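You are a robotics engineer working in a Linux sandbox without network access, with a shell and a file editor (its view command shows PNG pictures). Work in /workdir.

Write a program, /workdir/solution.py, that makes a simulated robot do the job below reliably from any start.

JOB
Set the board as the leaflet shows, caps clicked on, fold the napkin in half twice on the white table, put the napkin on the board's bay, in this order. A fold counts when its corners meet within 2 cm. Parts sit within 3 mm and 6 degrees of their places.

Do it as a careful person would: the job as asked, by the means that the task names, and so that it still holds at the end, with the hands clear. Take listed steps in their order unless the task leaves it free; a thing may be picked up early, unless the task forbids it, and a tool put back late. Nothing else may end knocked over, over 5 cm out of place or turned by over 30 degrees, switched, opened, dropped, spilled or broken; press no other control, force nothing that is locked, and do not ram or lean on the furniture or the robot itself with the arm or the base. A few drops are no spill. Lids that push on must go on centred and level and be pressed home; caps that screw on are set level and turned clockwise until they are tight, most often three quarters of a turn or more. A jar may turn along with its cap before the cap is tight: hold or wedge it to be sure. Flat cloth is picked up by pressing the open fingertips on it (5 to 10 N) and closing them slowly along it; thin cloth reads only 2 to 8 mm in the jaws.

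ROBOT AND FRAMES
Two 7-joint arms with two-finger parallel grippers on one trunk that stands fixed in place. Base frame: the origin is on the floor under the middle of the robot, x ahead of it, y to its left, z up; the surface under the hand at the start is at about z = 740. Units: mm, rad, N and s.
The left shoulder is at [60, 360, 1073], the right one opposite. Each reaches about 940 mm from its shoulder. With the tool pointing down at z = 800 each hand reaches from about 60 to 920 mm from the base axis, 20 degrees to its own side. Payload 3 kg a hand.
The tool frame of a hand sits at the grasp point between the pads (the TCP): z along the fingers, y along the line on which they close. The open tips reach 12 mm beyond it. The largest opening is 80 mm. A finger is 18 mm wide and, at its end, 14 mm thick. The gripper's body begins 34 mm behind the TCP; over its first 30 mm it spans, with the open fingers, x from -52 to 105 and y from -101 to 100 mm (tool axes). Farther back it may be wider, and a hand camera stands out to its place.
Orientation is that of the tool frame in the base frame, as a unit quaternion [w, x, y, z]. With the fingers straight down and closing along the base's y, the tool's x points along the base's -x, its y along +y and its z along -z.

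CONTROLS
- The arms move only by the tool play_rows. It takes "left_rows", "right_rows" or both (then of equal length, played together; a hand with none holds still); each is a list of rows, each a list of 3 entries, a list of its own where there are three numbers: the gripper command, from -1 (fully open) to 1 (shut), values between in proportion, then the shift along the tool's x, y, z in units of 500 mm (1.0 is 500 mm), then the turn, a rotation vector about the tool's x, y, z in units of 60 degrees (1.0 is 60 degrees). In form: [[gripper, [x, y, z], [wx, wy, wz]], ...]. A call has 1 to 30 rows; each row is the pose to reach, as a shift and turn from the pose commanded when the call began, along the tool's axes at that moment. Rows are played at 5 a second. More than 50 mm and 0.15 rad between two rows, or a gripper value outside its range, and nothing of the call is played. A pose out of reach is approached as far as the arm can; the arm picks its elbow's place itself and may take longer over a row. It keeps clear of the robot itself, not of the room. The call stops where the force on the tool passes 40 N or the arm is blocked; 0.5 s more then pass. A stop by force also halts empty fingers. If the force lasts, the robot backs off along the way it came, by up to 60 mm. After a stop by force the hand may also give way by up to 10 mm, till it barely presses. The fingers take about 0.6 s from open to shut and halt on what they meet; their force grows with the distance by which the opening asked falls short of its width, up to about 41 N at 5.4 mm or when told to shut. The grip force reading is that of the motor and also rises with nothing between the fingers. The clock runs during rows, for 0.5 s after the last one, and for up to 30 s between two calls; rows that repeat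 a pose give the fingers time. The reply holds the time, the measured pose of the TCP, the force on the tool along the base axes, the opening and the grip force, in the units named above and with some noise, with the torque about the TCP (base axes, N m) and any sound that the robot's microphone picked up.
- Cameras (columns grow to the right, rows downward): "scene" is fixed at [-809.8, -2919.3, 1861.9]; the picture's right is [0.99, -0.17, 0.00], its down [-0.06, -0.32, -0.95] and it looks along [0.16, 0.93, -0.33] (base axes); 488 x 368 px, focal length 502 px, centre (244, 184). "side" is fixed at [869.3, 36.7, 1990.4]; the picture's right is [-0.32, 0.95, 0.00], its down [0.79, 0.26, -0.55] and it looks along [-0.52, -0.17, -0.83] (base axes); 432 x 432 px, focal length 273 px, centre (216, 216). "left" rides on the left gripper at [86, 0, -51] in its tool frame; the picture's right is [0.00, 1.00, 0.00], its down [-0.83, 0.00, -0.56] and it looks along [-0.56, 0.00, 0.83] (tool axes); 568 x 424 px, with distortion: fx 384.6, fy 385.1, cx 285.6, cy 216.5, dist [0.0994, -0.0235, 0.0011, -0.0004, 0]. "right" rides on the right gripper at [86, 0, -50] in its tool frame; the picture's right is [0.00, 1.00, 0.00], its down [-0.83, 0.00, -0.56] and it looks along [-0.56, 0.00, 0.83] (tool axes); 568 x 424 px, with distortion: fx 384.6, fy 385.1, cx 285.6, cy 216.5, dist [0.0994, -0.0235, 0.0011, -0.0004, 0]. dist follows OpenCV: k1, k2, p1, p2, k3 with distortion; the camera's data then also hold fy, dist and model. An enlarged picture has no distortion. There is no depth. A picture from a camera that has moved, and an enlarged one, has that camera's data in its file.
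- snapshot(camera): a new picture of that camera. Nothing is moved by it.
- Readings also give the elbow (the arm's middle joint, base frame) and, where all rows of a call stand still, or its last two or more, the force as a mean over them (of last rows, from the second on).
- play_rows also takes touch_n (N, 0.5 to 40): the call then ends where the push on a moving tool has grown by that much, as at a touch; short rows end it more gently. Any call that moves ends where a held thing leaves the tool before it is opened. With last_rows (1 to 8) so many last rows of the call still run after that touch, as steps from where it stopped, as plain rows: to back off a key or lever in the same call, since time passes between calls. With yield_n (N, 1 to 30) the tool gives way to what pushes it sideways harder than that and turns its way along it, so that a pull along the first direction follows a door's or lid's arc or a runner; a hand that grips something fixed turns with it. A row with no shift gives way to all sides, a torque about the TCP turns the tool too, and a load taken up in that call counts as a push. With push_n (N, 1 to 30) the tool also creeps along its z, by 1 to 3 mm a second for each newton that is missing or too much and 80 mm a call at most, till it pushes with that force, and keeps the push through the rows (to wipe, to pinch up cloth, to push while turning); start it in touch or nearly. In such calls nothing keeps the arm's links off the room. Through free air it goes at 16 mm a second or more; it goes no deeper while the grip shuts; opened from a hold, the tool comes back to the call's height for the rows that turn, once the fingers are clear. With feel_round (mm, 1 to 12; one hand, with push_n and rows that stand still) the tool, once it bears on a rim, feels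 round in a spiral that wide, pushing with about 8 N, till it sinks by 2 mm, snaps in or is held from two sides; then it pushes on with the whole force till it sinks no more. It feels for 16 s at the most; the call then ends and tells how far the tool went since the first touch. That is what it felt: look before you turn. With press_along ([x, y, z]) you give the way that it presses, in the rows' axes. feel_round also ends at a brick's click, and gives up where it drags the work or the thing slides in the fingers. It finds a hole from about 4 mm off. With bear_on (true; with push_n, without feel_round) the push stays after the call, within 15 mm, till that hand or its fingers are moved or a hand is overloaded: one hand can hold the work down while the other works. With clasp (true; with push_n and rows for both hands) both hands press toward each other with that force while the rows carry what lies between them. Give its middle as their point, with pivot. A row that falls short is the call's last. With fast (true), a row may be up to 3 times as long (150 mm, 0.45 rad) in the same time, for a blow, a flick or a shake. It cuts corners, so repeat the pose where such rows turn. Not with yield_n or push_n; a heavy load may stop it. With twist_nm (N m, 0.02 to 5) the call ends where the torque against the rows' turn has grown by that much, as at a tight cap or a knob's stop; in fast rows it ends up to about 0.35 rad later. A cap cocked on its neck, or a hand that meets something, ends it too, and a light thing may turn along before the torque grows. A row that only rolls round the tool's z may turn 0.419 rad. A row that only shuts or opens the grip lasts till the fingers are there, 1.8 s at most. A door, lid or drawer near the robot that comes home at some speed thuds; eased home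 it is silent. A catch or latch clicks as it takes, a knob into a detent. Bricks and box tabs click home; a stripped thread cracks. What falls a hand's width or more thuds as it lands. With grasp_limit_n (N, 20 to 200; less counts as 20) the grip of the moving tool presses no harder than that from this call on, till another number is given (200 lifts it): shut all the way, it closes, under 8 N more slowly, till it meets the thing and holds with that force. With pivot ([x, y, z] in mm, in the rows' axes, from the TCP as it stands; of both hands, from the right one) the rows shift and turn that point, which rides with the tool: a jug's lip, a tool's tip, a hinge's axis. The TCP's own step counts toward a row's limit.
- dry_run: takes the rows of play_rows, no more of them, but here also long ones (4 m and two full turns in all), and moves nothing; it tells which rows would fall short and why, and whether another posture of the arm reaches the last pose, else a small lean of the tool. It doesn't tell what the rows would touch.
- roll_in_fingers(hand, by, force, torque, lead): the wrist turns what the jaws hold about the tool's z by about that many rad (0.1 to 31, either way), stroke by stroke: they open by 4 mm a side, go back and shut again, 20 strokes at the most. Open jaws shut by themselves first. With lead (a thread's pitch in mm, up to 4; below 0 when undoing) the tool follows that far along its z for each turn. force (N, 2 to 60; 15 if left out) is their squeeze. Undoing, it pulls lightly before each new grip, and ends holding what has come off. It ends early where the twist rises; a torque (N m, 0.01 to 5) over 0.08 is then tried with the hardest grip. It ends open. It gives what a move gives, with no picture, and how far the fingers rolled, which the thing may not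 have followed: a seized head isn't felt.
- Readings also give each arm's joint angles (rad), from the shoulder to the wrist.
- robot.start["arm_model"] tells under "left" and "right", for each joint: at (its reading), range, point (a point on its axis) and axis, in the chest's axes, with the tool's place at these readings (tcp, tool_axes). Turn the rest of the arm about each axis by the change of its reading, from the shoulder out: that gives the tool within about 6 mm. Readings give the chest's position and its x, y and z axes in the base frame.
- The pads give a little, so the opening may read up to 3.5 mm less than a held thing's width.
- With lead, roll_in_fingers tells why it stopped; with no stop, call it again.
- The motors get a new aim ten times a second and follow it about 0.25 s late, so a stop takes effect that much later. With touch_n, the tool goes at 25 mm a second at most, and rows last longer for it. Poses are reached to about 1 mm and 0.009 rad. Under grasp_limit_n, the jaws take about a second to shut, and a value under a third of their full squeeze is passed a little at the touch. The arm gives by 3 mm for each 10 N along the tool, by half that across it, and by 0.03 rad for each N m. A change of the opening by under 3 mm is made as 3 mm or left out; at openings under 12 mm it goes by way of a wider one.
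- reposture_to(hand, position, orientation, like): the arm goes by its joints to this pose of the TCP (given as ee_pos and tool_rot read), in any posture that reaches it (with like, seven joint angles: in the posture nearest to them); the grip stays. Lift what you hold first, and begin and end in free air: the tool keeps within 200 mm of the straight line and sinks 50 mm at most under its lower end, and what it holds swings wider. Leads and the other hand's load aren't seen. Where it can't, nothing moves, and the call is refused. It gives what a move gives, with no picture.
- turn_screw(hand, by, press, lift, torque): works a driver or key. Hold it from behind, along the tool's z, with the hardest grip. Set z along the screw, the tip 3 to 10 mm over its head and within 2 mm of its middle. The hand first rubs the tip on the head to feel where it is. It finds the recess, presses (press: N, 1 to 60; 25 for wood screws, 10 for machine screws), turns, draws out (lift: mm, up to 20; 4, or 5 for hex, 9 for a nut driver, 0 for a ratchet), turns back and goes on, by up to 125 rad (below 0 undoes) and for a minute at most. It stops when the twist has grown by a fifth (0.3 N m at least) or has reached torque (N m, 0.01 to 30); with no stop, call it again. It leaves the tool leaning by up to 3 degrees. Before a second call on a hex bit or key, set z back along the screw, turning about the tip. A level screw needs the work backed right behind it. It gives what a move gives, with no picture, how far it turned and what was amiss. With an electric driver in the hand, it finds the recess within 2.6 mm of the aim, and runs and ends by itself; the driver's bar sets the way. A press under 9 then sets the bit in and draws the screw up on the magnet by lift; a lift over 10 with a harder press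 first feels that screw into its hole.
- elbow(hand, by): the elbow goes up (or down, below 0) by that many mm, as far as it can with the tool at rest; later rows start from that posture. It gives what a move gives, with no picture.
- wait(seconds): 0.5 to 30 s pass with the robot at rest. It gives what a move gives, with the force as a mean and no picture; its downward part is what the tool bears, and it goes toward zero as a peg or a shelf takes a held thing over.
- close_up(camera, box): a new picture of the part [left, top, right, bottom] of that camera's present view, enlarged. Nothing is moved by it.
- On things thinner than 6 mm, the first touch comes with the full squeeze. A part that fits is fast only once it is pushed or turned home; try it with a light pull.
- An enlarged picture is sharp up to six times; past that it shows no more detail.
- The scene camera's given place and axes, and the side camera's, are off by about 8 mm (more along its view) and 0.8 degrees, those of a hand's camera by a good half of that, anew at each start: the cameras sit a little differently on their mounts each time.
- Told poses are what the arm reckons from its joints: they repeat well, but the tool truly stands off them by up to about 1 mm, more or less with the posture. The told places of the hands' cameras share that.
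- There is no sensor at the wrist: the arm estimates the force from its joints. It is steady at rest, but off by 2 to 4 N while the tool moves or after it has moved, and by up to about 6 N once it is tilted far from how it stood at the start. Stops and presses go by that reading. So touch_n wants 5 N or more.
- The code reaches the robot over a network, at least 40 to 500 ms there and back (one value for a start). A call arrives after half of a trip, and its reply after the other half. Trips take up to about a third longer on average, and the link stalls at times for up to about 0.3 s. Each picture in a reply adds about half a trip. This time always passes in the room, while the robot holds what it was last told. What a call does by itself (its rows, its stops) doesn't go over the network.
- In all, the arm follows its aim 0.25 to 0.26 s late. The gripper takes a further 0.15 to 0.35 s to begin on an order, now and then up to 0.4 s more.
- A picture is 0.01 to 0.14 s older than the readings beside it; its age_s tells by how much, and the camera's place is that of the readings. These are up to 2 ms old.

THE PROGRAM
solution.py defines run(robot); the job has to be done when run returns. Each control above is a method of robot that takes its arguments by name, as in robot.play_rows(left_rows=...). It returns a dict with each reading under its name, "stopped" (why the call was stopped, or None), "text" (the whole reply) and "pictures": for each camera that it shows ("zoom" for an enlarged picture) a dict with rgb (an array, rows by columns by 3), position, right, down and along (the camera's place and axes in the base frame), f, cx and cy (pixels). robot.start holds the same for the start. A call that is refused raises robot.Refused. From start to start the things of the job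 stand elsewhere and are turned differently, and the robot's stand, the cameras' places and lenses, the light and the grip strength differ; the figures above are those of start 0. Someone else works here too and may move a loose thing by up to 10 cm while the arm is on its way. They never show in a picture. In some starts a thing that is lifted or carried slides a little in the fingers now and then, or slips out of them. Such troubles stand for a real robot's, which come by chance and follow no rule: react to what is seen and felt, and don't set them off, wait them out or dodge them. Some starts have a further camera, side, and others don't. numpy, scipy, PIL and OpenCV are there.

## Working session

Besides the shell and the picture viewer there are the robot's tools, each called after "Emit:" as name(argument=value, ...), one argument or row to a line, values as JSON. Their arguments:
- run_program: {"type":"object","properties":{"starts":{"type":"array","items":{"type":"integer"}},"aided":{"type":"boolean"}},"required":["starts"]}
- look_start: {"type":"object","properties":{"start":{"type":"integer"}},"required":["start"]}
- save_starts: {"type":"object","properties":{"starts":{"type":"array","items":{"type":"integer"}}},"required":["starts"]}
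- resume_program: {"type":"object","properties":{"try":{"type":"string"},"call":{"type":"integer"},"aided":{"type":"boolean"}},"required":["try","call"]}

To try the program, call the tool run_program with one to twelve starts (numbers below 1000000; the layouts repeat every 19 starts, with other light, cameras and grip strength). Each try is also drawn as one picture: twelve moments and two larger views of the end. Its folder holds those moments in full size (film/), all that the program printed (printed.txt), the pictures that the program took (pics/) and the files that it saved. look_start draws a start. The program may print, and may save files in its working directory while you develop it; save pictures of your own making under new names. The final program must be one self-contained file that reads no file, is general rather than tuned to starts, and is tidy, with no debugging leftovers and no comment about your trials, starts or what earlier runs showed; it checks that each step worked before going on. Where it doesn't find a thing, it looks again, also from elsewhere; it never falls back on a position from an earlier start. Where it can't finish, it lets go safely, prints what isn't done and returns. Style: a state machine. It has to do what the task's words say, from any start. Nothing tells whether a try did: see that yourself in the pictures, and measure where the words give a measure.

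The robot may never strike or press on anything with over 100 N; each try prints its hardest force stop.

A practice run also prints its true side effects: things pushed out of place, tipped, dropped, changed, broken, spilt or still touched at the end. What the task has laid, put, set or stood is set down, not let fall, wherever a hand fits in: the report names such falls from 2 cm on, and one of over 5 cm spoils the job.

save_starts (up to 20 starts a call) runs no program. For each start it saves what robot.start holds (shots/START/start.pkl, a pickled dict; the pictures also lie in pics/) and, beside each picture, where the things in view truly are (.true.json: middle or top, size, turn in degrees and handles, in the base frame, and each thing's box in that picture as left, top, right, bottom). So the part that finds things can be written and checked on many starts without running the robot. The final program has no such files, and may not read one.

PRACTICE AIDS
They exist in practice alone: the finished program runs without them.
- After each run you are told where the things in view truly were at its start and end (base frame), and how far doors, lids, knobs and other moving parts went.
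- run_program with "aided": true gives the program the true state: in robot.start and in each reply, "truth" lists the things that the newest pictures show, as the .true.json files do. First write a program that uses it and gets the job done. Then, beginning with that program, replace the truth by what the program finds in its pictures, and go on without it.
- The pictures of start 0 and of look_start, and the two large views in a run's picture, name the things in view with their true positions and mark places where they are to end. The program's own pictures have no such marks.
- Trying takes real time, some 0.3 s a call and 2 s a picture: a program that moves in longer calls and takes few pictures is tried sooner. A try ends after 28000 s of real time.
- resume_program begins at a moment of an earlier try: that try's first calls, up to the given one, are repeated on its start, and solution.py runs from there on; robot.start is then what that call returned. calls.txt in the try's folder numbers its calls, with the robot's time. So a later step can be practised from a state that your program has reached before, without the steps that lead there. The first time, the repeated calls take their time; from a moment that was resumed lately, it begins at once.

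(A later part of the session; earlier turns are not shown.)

```bash
cd /workdir; cat debug.py h_cloth.py h_var.py t15.py cs.py st.sh
```

```text
# ---- development only
import builtins, pickle, time, traceback, os, re
np.set_printoptions(suppress=True, precision=1, linewidth=220)
def log(*a):
    with open('log.txt', 'a') as f: builtins.print(*a, file=f)
def variant():
    m = re.search(r'start(\d+)', os.getcwd()); return int(m.group(1)) if m else -1
class Spy:
    def __init__(s, r): s.r = r; s.start = r.start; s.Refused = r.Refused; s.n = 0; s.t0 = time.time(); s.job = None; s.truth = {}; s.state = ''
    def __getattr__(s, name):
        def call(**k):
            o = getattr(s.r, name)(**k)
            T = {t['name']: t for t in o.get('truth', [])}; s.truth.update(T)
            if name in ('snapshot', 'close_up'):
                s.n += 1; j = s.job
                o['state'] = {a: b for a, b in j.arms.reading.items() if a not in ('pictures', 'truth', 'text')}; o['cam'] = k['camera']
                o['job'] = dict(state=s.state, mounts=j.mounts, whites=j.whites, board=j.board, places={k: (v.foot, v.axis) for k, v in j.places.items()}, held=j.held and (j.held.foot, j.held.axis), part=j.part and j.part.name, poses={h: j.arms.pose(h) for h in HANDS})
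                pickle.dump(o, open('snap%03d.pkl' % s.n, 'wb')); t = T.get(FULL.get(j.part and j.part.name))
                log('  SHOT', s.n, k['camera'], s.state, *([t['centre'], 'tilt', t.get('tilt')] if t else []), *([np.int32(T['napkin']['own_corners']).tolist()] if 'napkin' in T and len(j.home) >= 7 else []))
            elif name == 'dry_run':
                if 'every row' not in o['text']: log('  dry', o['text'][:200])
            else:
                hs = [h for h in HANDS if h + '_rows' in k or k.get('hand') == h]
                log('  t=%.1f' % o['time'], [len(k.get(h + '_rows', [])) for h in hs][:1], {a: b for a, b in k.items() if 'rows' not in a} or '', *[f"{h[0]} {o[h+'_ee_pos']} F={o[h+'_contact_force']} T={o[h+'_torque']} w={o[h+'_grip_width']} gf={o[h+'_gripper_force']}" for h in hs], *(['STOP ' + o['stopped']] if o['stopped'] else []))
                for l in o['text'].split('\n'):
                    if not l.startswith(('time', 'left_', 'right_', 'chest', 'right joints', 'left joints', 'stopped', 'stops so')): log('     >', l)
            return o
        return call
FULL = {'cup': 'copper cup', 'carafe': 'small carafe', 'stopper': 'carafe stopper', 'glass': 'small martini glass', 'dish': 'olive dish', 'atomiser': 'vermouth atomiser', 'cap': 'atomiser cap'}
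STATES = re.findall(r'return self\.(\w+)\n', SOURCE) + ['find_board', 'recover', 'finish', 'check_board', 'look_at_napkin', 'choose']
def wrap(name):
    f = getattr(Job, name)
    def g(self):
        spy = self.arms.robot; spy.state = name; self.note = ''
        log('STATE', name, self.part.name if self.part else '', 't=%.0f real=%.0f' % (self.arms.reading['time'], time.time() - spy.t0))
        try: n = f(self)
        except Exception as e: log('FAIL', name, repr(e)); raise
        if name == 'calibrate': log('NOTE', self.board, {h: m.round() for h, m in self.mounts.items()})
        if name == 'survey': log('NOTE', {k: np.int32(v.foot[:2].round()).tolist() for k, v in self.places.items()}, [(o.middle[:2].round().tolist(), np.round(o.half).tolist(), round(o.angle)) for o in self.fixed[:1] + self.fixed[17:]])
        if name == 'choose' and n.__name__ == 'approach': log('NOTE', self.part.name, self.plan.hand, self.plan.pick[:5], self.plan.put[:5], self.plan.final, '%.0f' % self.plan.cost)
        if not isinstance(self.note, str) or self.note: log('NOTE', name, self.part and self.part.name, *[np.round(v, 2).tolist() if not isinstance(v, str) else v for v in (self.note if isinstance(self.note, tuple) else [self.note])])
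        return n
    g.__name__ = name; setattr(Job, name, g)
for _n in set(STATES):
    if callable(getattr(Job, _n, None)): wrap(_n)
def run(robot):
    spy = Spy(robot); spy.job = Job(spy)
    try: HOOK(spy.job); spy.job.run()
    except Exception: log(traceback.format_exc()); builtins.print(traceback.format_exc()[-500:])
def HOOK(job): pass
BASE = dict(ins=42, f=14, rr=0, z=794, end=-70, sq=180)
def probe(self, tag):
    log('PROBE', tag); self.arms.picture('left')
Job.probe = probe
def HOOK(job):
    job.P = {**BASE, **VAR.get(variant(), {})}; log('PARAM', VAR.get(variant(), {}))
    def survey():
        job.home = list(PARTS)
        B = job.board
        job.fixed = leaflet_obstacles(vec(B[0] + 240, B[1] + 25, 0)) + [Obstacle(on_board(B, 0, -600), TABLE + 112, (600, 480), B[2]), Obstacle(on_board(B, 300, 300), TABLE + 112, (150, 400), B[2])]
        return job.find_napkin
    job.survey = survey
    def recover(): return None
    job.recover = recover
VAR = {594: {}, 595: {}, 606: {}, 608: {}, 613: {'ins': 36}, 614: {'ins': 36}, 625: {'ins': 48}, 627: {'ins': 48}, 632: {'z': 815}, 633: {'z': 815}, 644: {'sq': 90}, 646: {'f': 9, 'sq': 90}}
# offline: stopper search in the bay, open-end test
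from sn import *
import re,time
for s,ns in ((649,(47,48)),(651,(39,40)),(655,(36,37)),(654,(28,29))):
    O=[snap('037_start%d'%s,n) for n in ns]; V=[view_of(o) for o in O]; j=O[0]['job']; t=[t for t in O[0]['truth'] if 'stopper' in t['name']][0]['centre']; t0=time.time()
    f=scan(V,j['whites'][O[0]['cam']],PARTS['stopper'],j['board'],vec(*t),140)
    print(s,t,'%.0fs'%(time.time()-t0),[(round(a,2),p.point(12).round().tolist(),round(p.axis[2],2)) for a,p in f[:3]])
for d in sorted(glob.glob('runs/03[457]*')):
    for n,st in re.findall(r'SHOT (\d+) \w+ (approach|inspect)',open(d+'/log.txt').read()):
        o=pickle.load(open(d+'/snap%03d.pkl'%int(n),'rb')); j=o['job']
        if j['part']!='cap': continue
        v=view_of(o); p=Place(*j['places']['cap']); t=[t for t in o['truth'] if 'atomiser cap' in t['name']]
        if not t or '653' in d and int(n)>60: continue
        if p.upright: f,sc=fit_place(v,PARTS['cap'],p.foot,reach=9.); p=Place(f,UP)
        else: f,a,sc=fit_pose([v],PARTS['cap'],p.foot,p.axis,np.diag([3,3,.3]),[6*UP],p.point(12)); p=Place(f,a)
        m=(v.eye-p.foot)@p.axis<0; sh=np.log(v.rgb[...,:2].sum(2)+20); i,r=(sample(sh,v.project(p.point(0 if m else 24)+circle(p.axis,q))) for q in (4,9))
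        print(d[-3:],n,st[:3],'tilt',t[0].get('tilt'),'m%.2f'%sc,'diff %.2f'%np.median(abs(i-np.median(r))),wrong_way_round(v,PARTS['cap'],p),end=' | ')
# cloth summary: python cs.py RUN [-v]
import sys,glob,re,numpy as np
for d in sorted(glob.glob('runs/'+sys.argv[1]+'*')):
    out=[]; last=None; par=''
    for l in open(d+'/log.txt'):
        if l.startswith('PARAM'): par=l[6:].strip()
        elif l.startswith('  SHOT') and '[[' in l:
            C=np.array(eval(l[l.index('[['):l.index(']]')+2])); st=l.split()[3]
            sp=max(np.linalg.norm(a-b) for a in C for b in C)
            if sp>300: continue
            if 'first' in st or 'end' in st and sp>200: sp=max(np.linalg.norm(C[0]-C[3]),np.linalg.norm(C[1]-C[2]))
            out.append('%s:%d'%(st[-9:],sp)+(str((C-C[2])[[0,1,3],:2].tolist()).replace(' ','') if '-v' in sys.argv else ''))
        elif l.startswith('NOTE pinch'): out.append('w='+(l.split()[-1] if 'corner' not in l and 'middle' not in l else l.split(']')[1].split()[0] if 'corner' in l else l[l.index('['):].strip().replace(' ','')))
        elif l.startswith('FAIL'): out.append(l[:70].strip())
        elif 'STOP' in l: out.append('!'+('L' if 'left the' in l else l[l.index('STOP'):][:40].strip()))
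    print(d[-4:],par,' '.join(out))
#!/bin/bash
# st.sh RUNPREFIX [regex]
for d in runs/$1*; do echo "== $d"; grep -E "${2:-NOTE|FAIL|>}" $d/log.txt | cut -c1-${3:-200}; done
```

```bash
cd /workdir; for d in runs/037*66[02] runs/037*649; do echo == $d; awk '/STATE pinch_middle/{p=1} p' $d/log.txt | grep -E "STATE|push_n|FAIL|NOTE pinch" | sed -e 's/T=\[[^]]*\]//g' -e "s/'grasp_limit_n': 200//" | cut -c1-210 | head -32; done; python -c "import mujoco" 2>&1 | tail -1
```

```text
== runs/037_start662
STATE pinch_middle cap t=592 real=944
  t=608.7 [4] {'push_n': 10, } r [420.5, -7.9, 754.4] F=[-0.2, -0.6, 0.7]  w=52.9 gf=0.1 l [427.6, 223.2, 753.6] F=[-2.2, -1.2, 1.3]  w=52.9 gf=0.0 STOP stopped in row 4 (left hand): the force on the tool passe
  t=610.4 [2] {'push_n': 10} r [421.3, -7.0, 754.2] F=[1.3, 1.0, 2.9]  w=23.2 gf=0.0 l [427.9, 222.7, 753.7] F=[0.1, -1.5, 1.7]  w=3.5 gf=0.1 STOP stopped in row 1 (left hand): the force on the tool passed its 
  t=617.7 [4] {'push_n': 5} r [421.4, -6.9, 754.1] F=[0.6, 1.1, 6.7]  w=59.7 gf=0.0 l [427.9, 222.1, 753.6] F=[-1.0, -2.7, 5.2]  w=59.7 gf=0.0
FAIL pinch_middle Failed('the fingers did not take one clean pleat')
STATE recover cap t=618 real=1009
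STATE look_at_napkin cap t=629 real=1045
STATE pinch_middle cap t=640 real=1061
  t=655.2 [4] {'push_n': 10, } r [421.6, -8.2, 754.3] F=[0.0, 0.9, 2.2]  w=54.0 gf=0.1 l [426.3, 223.4, 754.1] F=[0.0, -2.5, 0.7]  w=54.0 gf=0.0 STOP stopped in row 4 (left hand): the force on the tool passed i
  t=658.0 [2] {'push_n': 10} r [422.1, -7.6, 754.4] F=[1.4, 1.1, 8.4]  w=1.9 gf=41.6 l [426.7, 222.9, 753.7] F=[-5.7, -0.3, 29.4]  w=1.9 gf=43.3
NOTE pinch_middle cap [1.9, 1.9]
STATE first_fold cap t=661 real=1112
STATE look_at_napkin cap t=673 real=1156
STATE pinch_end cap t=683 real=1171
  t=692.9 [4] {'push_n': 8, } l [394.0, 237.4, 753.0] F=[-2.7, -0.4, 6.6]  w=53.2 gf=1.0
  t=694.8 [16] {'push_n': 8} l [394.1, 231.5, 753.4] F=[-0.6, -2.9, 2.0]  w=37.0 gf=0.1 STOP stopped in row 6 (left hand): the force on the tool passed its limit at 40 N (the readings are from after the stop); 
  t=696.3 [2] {'push_n': 8} l [394.1, 231.5, 754.0] F=[-1.2, -0.6, 2.5]  w=5.1 gf=4.0
NOTE pinch_end cap 5.1
STATE second_fold cap t=696 real=1208
  t=713.5 [4] {'push_n': 5} l [443.7, 13.8, 754.9] F=[-0.8, -1.7, 5.6]  w=30.0 gf=0.1
STATE look_at_napkin cap t=716 real=1269
STATE turn_napkin cap t=721 real=1277
  t=731.5 [4] {'push_n': 8, } l [398.3, 57.3, 754.8] F=[-0.9, 0.8, 8.7]  w=59.7 gf=0.0
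  t=736.1 [19] {'push_n': 8} l [399.0, 89.5, 754.8] F=[0.3, -1.6, 8.7]  w=59.7 gf=0.1
STATE look_at_napkin cap t=738 real=1326
STATE pinch_corner cap t=742 real=1334
  t=751.3 [4] {'push_n': 14, } l [397.0, 25.0, 753.9] F=[-0.8, -1.0, 14.7]  w=58.1 gf=1.1
  t=755.3 [16] {'push_n': 14} l [397.8, 45.2, 754.4] F=[-2.1, -6.7, 13.3]  w=12.4 gf=5.7
  t=761.2 [2] {'push_n': 14} l [398.2, 46.8, 754.6] F=[-1.2, -1.2, 15.3]  w=4.6 gf=6.7
NOTE pinch_corner cap 4.6
STATE drag_into_bay cap t=761 real=1392
STATE look_at_napkin cap t=774 real=1455
== runs/037_start649
```

```bash
cd /workdir; cat sn.py cv.py; python cs.py 036 -v | cut -c1-420
```

```text
# helpers for looking at snapshots of the real program
import pickle, glob, numpy as np, cv2, sys
from core import *
np.set_printoptions(suppress=True, precision=1, linewidth=220)
def snap(run, n):
    d = glob.glob(f'runs/{run}*')[0] if '_start' not in run else f'runs/{run}'
    return pickle.load(open(f'{d}/snap{n:03d}.pkl', 'rb'))
def pic(o): return o['pictures'].get(o['cam']) or o['pictures']['zoom']
def view_of(o, mount=None): return View(pic(o), o['job']['mounts'][o['cam']] if mount is None else mount)
def dots(img, view, pts, col=(0,255,0), s=1):
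    for p in view.project(pts):
        if abs(p).max() < 1e4: cv2.circle(img, (int((p[0]+.5)*s*16-8), int((p[1]+.5)*s*16-8)), 12, col, -1, cv2.LINE_AA, 4)
    return img
def canvas(view, s=1): return cv2.resize(np.uint8(view.rgb), None, fx=s, fy=s, interpolation=cv2.INTER_CUBIC)
def sheet(imgs, cols, out='v/a.png', s=1):
    h = max(i.shape[0] for i in imgs); w = max(i.shape[1] for i in imgs)
    rows = -(-len(imgs)//cols); S = np.zeros((rows*h, cols*w, 3), np.uint8)
    for k, i in enumerate(imgs): S[k//cols*h:k//cols*h+i.shape[0], k%cols*w:k%cols*w+i.shape[1]] = i
    if s != 1: S = cv2.resize(S, None, fx=s, fy=s, interpolation=cv2.INTER_AREA)
    cv2.imwrite(out, S[..., ::-1])
def label(img, t): cv2.putText(img, str(t), (4, 18), 0, 0.6, (255, 255, 0), 2); cv2.putText(img, str(t), (4, 18), 0, 0.6, (0, 0, 0), 1); return img
if __name__ == '__main__':
    run, cols, s = sys.argv[1], int(sys.argv[2]), float(sys.argv[3])
    sheet([label(pic(snap(run, int(n)))['rgb'].copy(), n) for n in sys.argv[4:]], cols, s=s)
# crops of cloth pictures with true corners: python cv.py scale RUN:n ...
from sn import *
ims=[]
for a in sys.argv[2:]:
    r,n=a.split(':'); o=snap(r,int(n)); v=view_of(o); s=float(sys.argv[1])
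    C=np.array([t for t in o['truth'] if t['name']=='napkin'][0]['own_corners']); m=np.array([t for t in o['truth'] if t['name']=='napkin'][0]['centre'])
    im=canvas(v,s); im=np.uint8(255*(im/255.)**0.6)
    for c,col in zip(C,[(255,255,0),(0,255,0),(0,255,255),(0,0,255)]): cv2.circle(im,tuple(np.int32(v.project(c)*s)),2,col,-1)
    p=np.int32(v.project(m)*s); h=int(150*s); im=cv2.copyMakeBorder(im,h,h,h,h,0)[p[1]:p[1]+2*h,p[0]:p[0]+2*h]
    ims.append(label(im.copy(),a[-6:]))
sheet(ims,3)
t594 {} w=[5.3,2.0] irst_fold:35[[14,278],[31,18],[14,260]] w=3.6 cond_fold:36[[31,15],[31,19],[27,19]] rn_napkin:35[[-32,14],[-34,11],[-32,8]] w=3.6 _into_bay:38[[-36,14],[-34,13],[-32,10]] re_napkin:42[[-39,16],[-32,18],[-30,14]] re_napkin:94[[-93,14],[-27,16],[-41,17]]
t595 {} w=[2.0,2.0] irst_fold:33[[13,276],[10,32],[12,260]] w=3.9 cond_fold:41[[-9,-3],[6,31],[-12,-6]] rn_napkin:39[[6,0],[-26,-16],[11,-2]] w=3.9 _into_bay:39[[4,2],[-26,-17],[10,-1]] re_napkin:42[[4,3],[-32,8],[10,2]] re_napkin:23[[-3,9],[-19,1],[4,7]]
t606 {} w=[2.0,2.0] irst_fold:3[[-2,260],[-3,0],[-4,260]] w=5.8 cond_fold:6[[-6,-2],[-4,0],[-4,-5]] rn_napkin:7[[-1,1],[2,-3],[6,2]] w=3.7 _into_bay:8[[-3,1],[3,-3],[5,2]] re_napkin:13[[-8,0],[-3,-1],[5,2]] re_napkin:55[[-50,1],[5,-3],[-21,9]]
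t608 {} w=[7.3,5.0] irst_fold:11[[15,267],[9,7],[13,260]] !L w=10.3 cond_fold:143[[29,141],[9,7],[-14,4]] FAIL check_second_fold Failed('the second fold is not true')
t613 {'ins': 36} w=[1.9,2.1] irst_fold:31[[14,277],[27,17],[14,260]] w=4.0 cond_fold:30[[21,10],[27,15],[17,13]] rn_napkin:30[[-24,10],[-29,10],[-22,5]] w=11.2 _into_bay:42[[-42,1],[-29,6],[-36,-4]] re_napkin:55[[-55,6],[-28,12],[-41,0]] re_napkin:78[[-78,4],[-27,12],[-49,0]]
t614 {'ins': 36} w=[6.8,2.2] irst_fold:25[[17,277],[9,22],[14,259]] FAIL check_first_fold Failed('the first fold is not true')
t625 {'ins': 48} w=[2.2,2.2] irst_fold:5[[-3,260],[-5,-1],[-6,260]] w=5.5 cond_fold:8[[-1,4],[-5,0],[-4,-2]] rn_napkin:10[[-4,-1],[4,-4],[4,-2]] w=4.6 _into_bay:12[[-5,-2],[4,-4],[4,-2]] re_napkin:13[[-12,-4],[-2,2],[1,-5]] re_napkin:39[[-39,1],[-1,1],[-9,-1]]
t627 {'ins': 48} w=[5.5,6.3] !L irst_fold:6[[2,260],[-2,-1],[-4,260]] w=6.3 cond_fold:13[[-1,2],[-2,0],[-8,-6]] rn_napkin:14[[-3,-1],[2,-1],[9,-1]] w=3.0 _into_bay:20[[-13,-7],[4,0],[5,-3]] re_napkin:17[[-8,-6],[1,7],[8,-2]] re_napkin:40[[-37,-3],[2,6],[1,0]]
t632 {'z': 815} w=[1.9,1.9] irst_fold:5[[-2,259],[-5,-2],[-4,258]] w=5.7 cond_fold:7[[-1,4],[-4,0],[-2,-3]] rn_napkin:9[[-6,-2],[3,-3],[3,1]] w=3.5 _into_bay:10[[-7,-1],[3,-2],[3,2]] re_napkin:15[[-9,-1],[0,6],[5,4]] re_napkin:55[[-54,-1],[1,5],[-8,7]]
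t633 {'z': 815} w=[6.8,6.5] !L irst_fold:228[[-130,189],[5,11],[95,226]] FAIL check_first_fold Failed('the first fold is not true')
t644 {'sq': 90} w=[1.9,1.9] irst_fold:5[[-3,259],[-5,-1],[-5,259]] w=5.4 !L cond_fold:8[[-7,4],[-6,0],[-3,-1]] rn_napkin:5[[-1,-5],[4,-4],[2,-1]] w=3.2 _into_bay:9[[-3,-7],[5,-3],[2,-3]] re_napkin:7[[-4,-3],[3,-2],[0,-3]] re_napkin:45[[29,7],[-13,-10],[9,1]]
t646 {'f': 9, 'sq': 90} w=[2.1,2.4] irst_fold:5[[-2,260],[-5,-1],[-6,260]] w=5.6 cond_fold:6[[-1,1],[-5,0],[-5,-4]] rn_napkin:9[[-2,-1],[4,-4],[7,-2]] w=11.9 _into_bay:15[[-9,1],[4,-2],[6,-1]] re_napkin:19[[-12,2],[0,5],[7,2]] re_napkin:28[[16,7],[-6,2],[22,1]]
```

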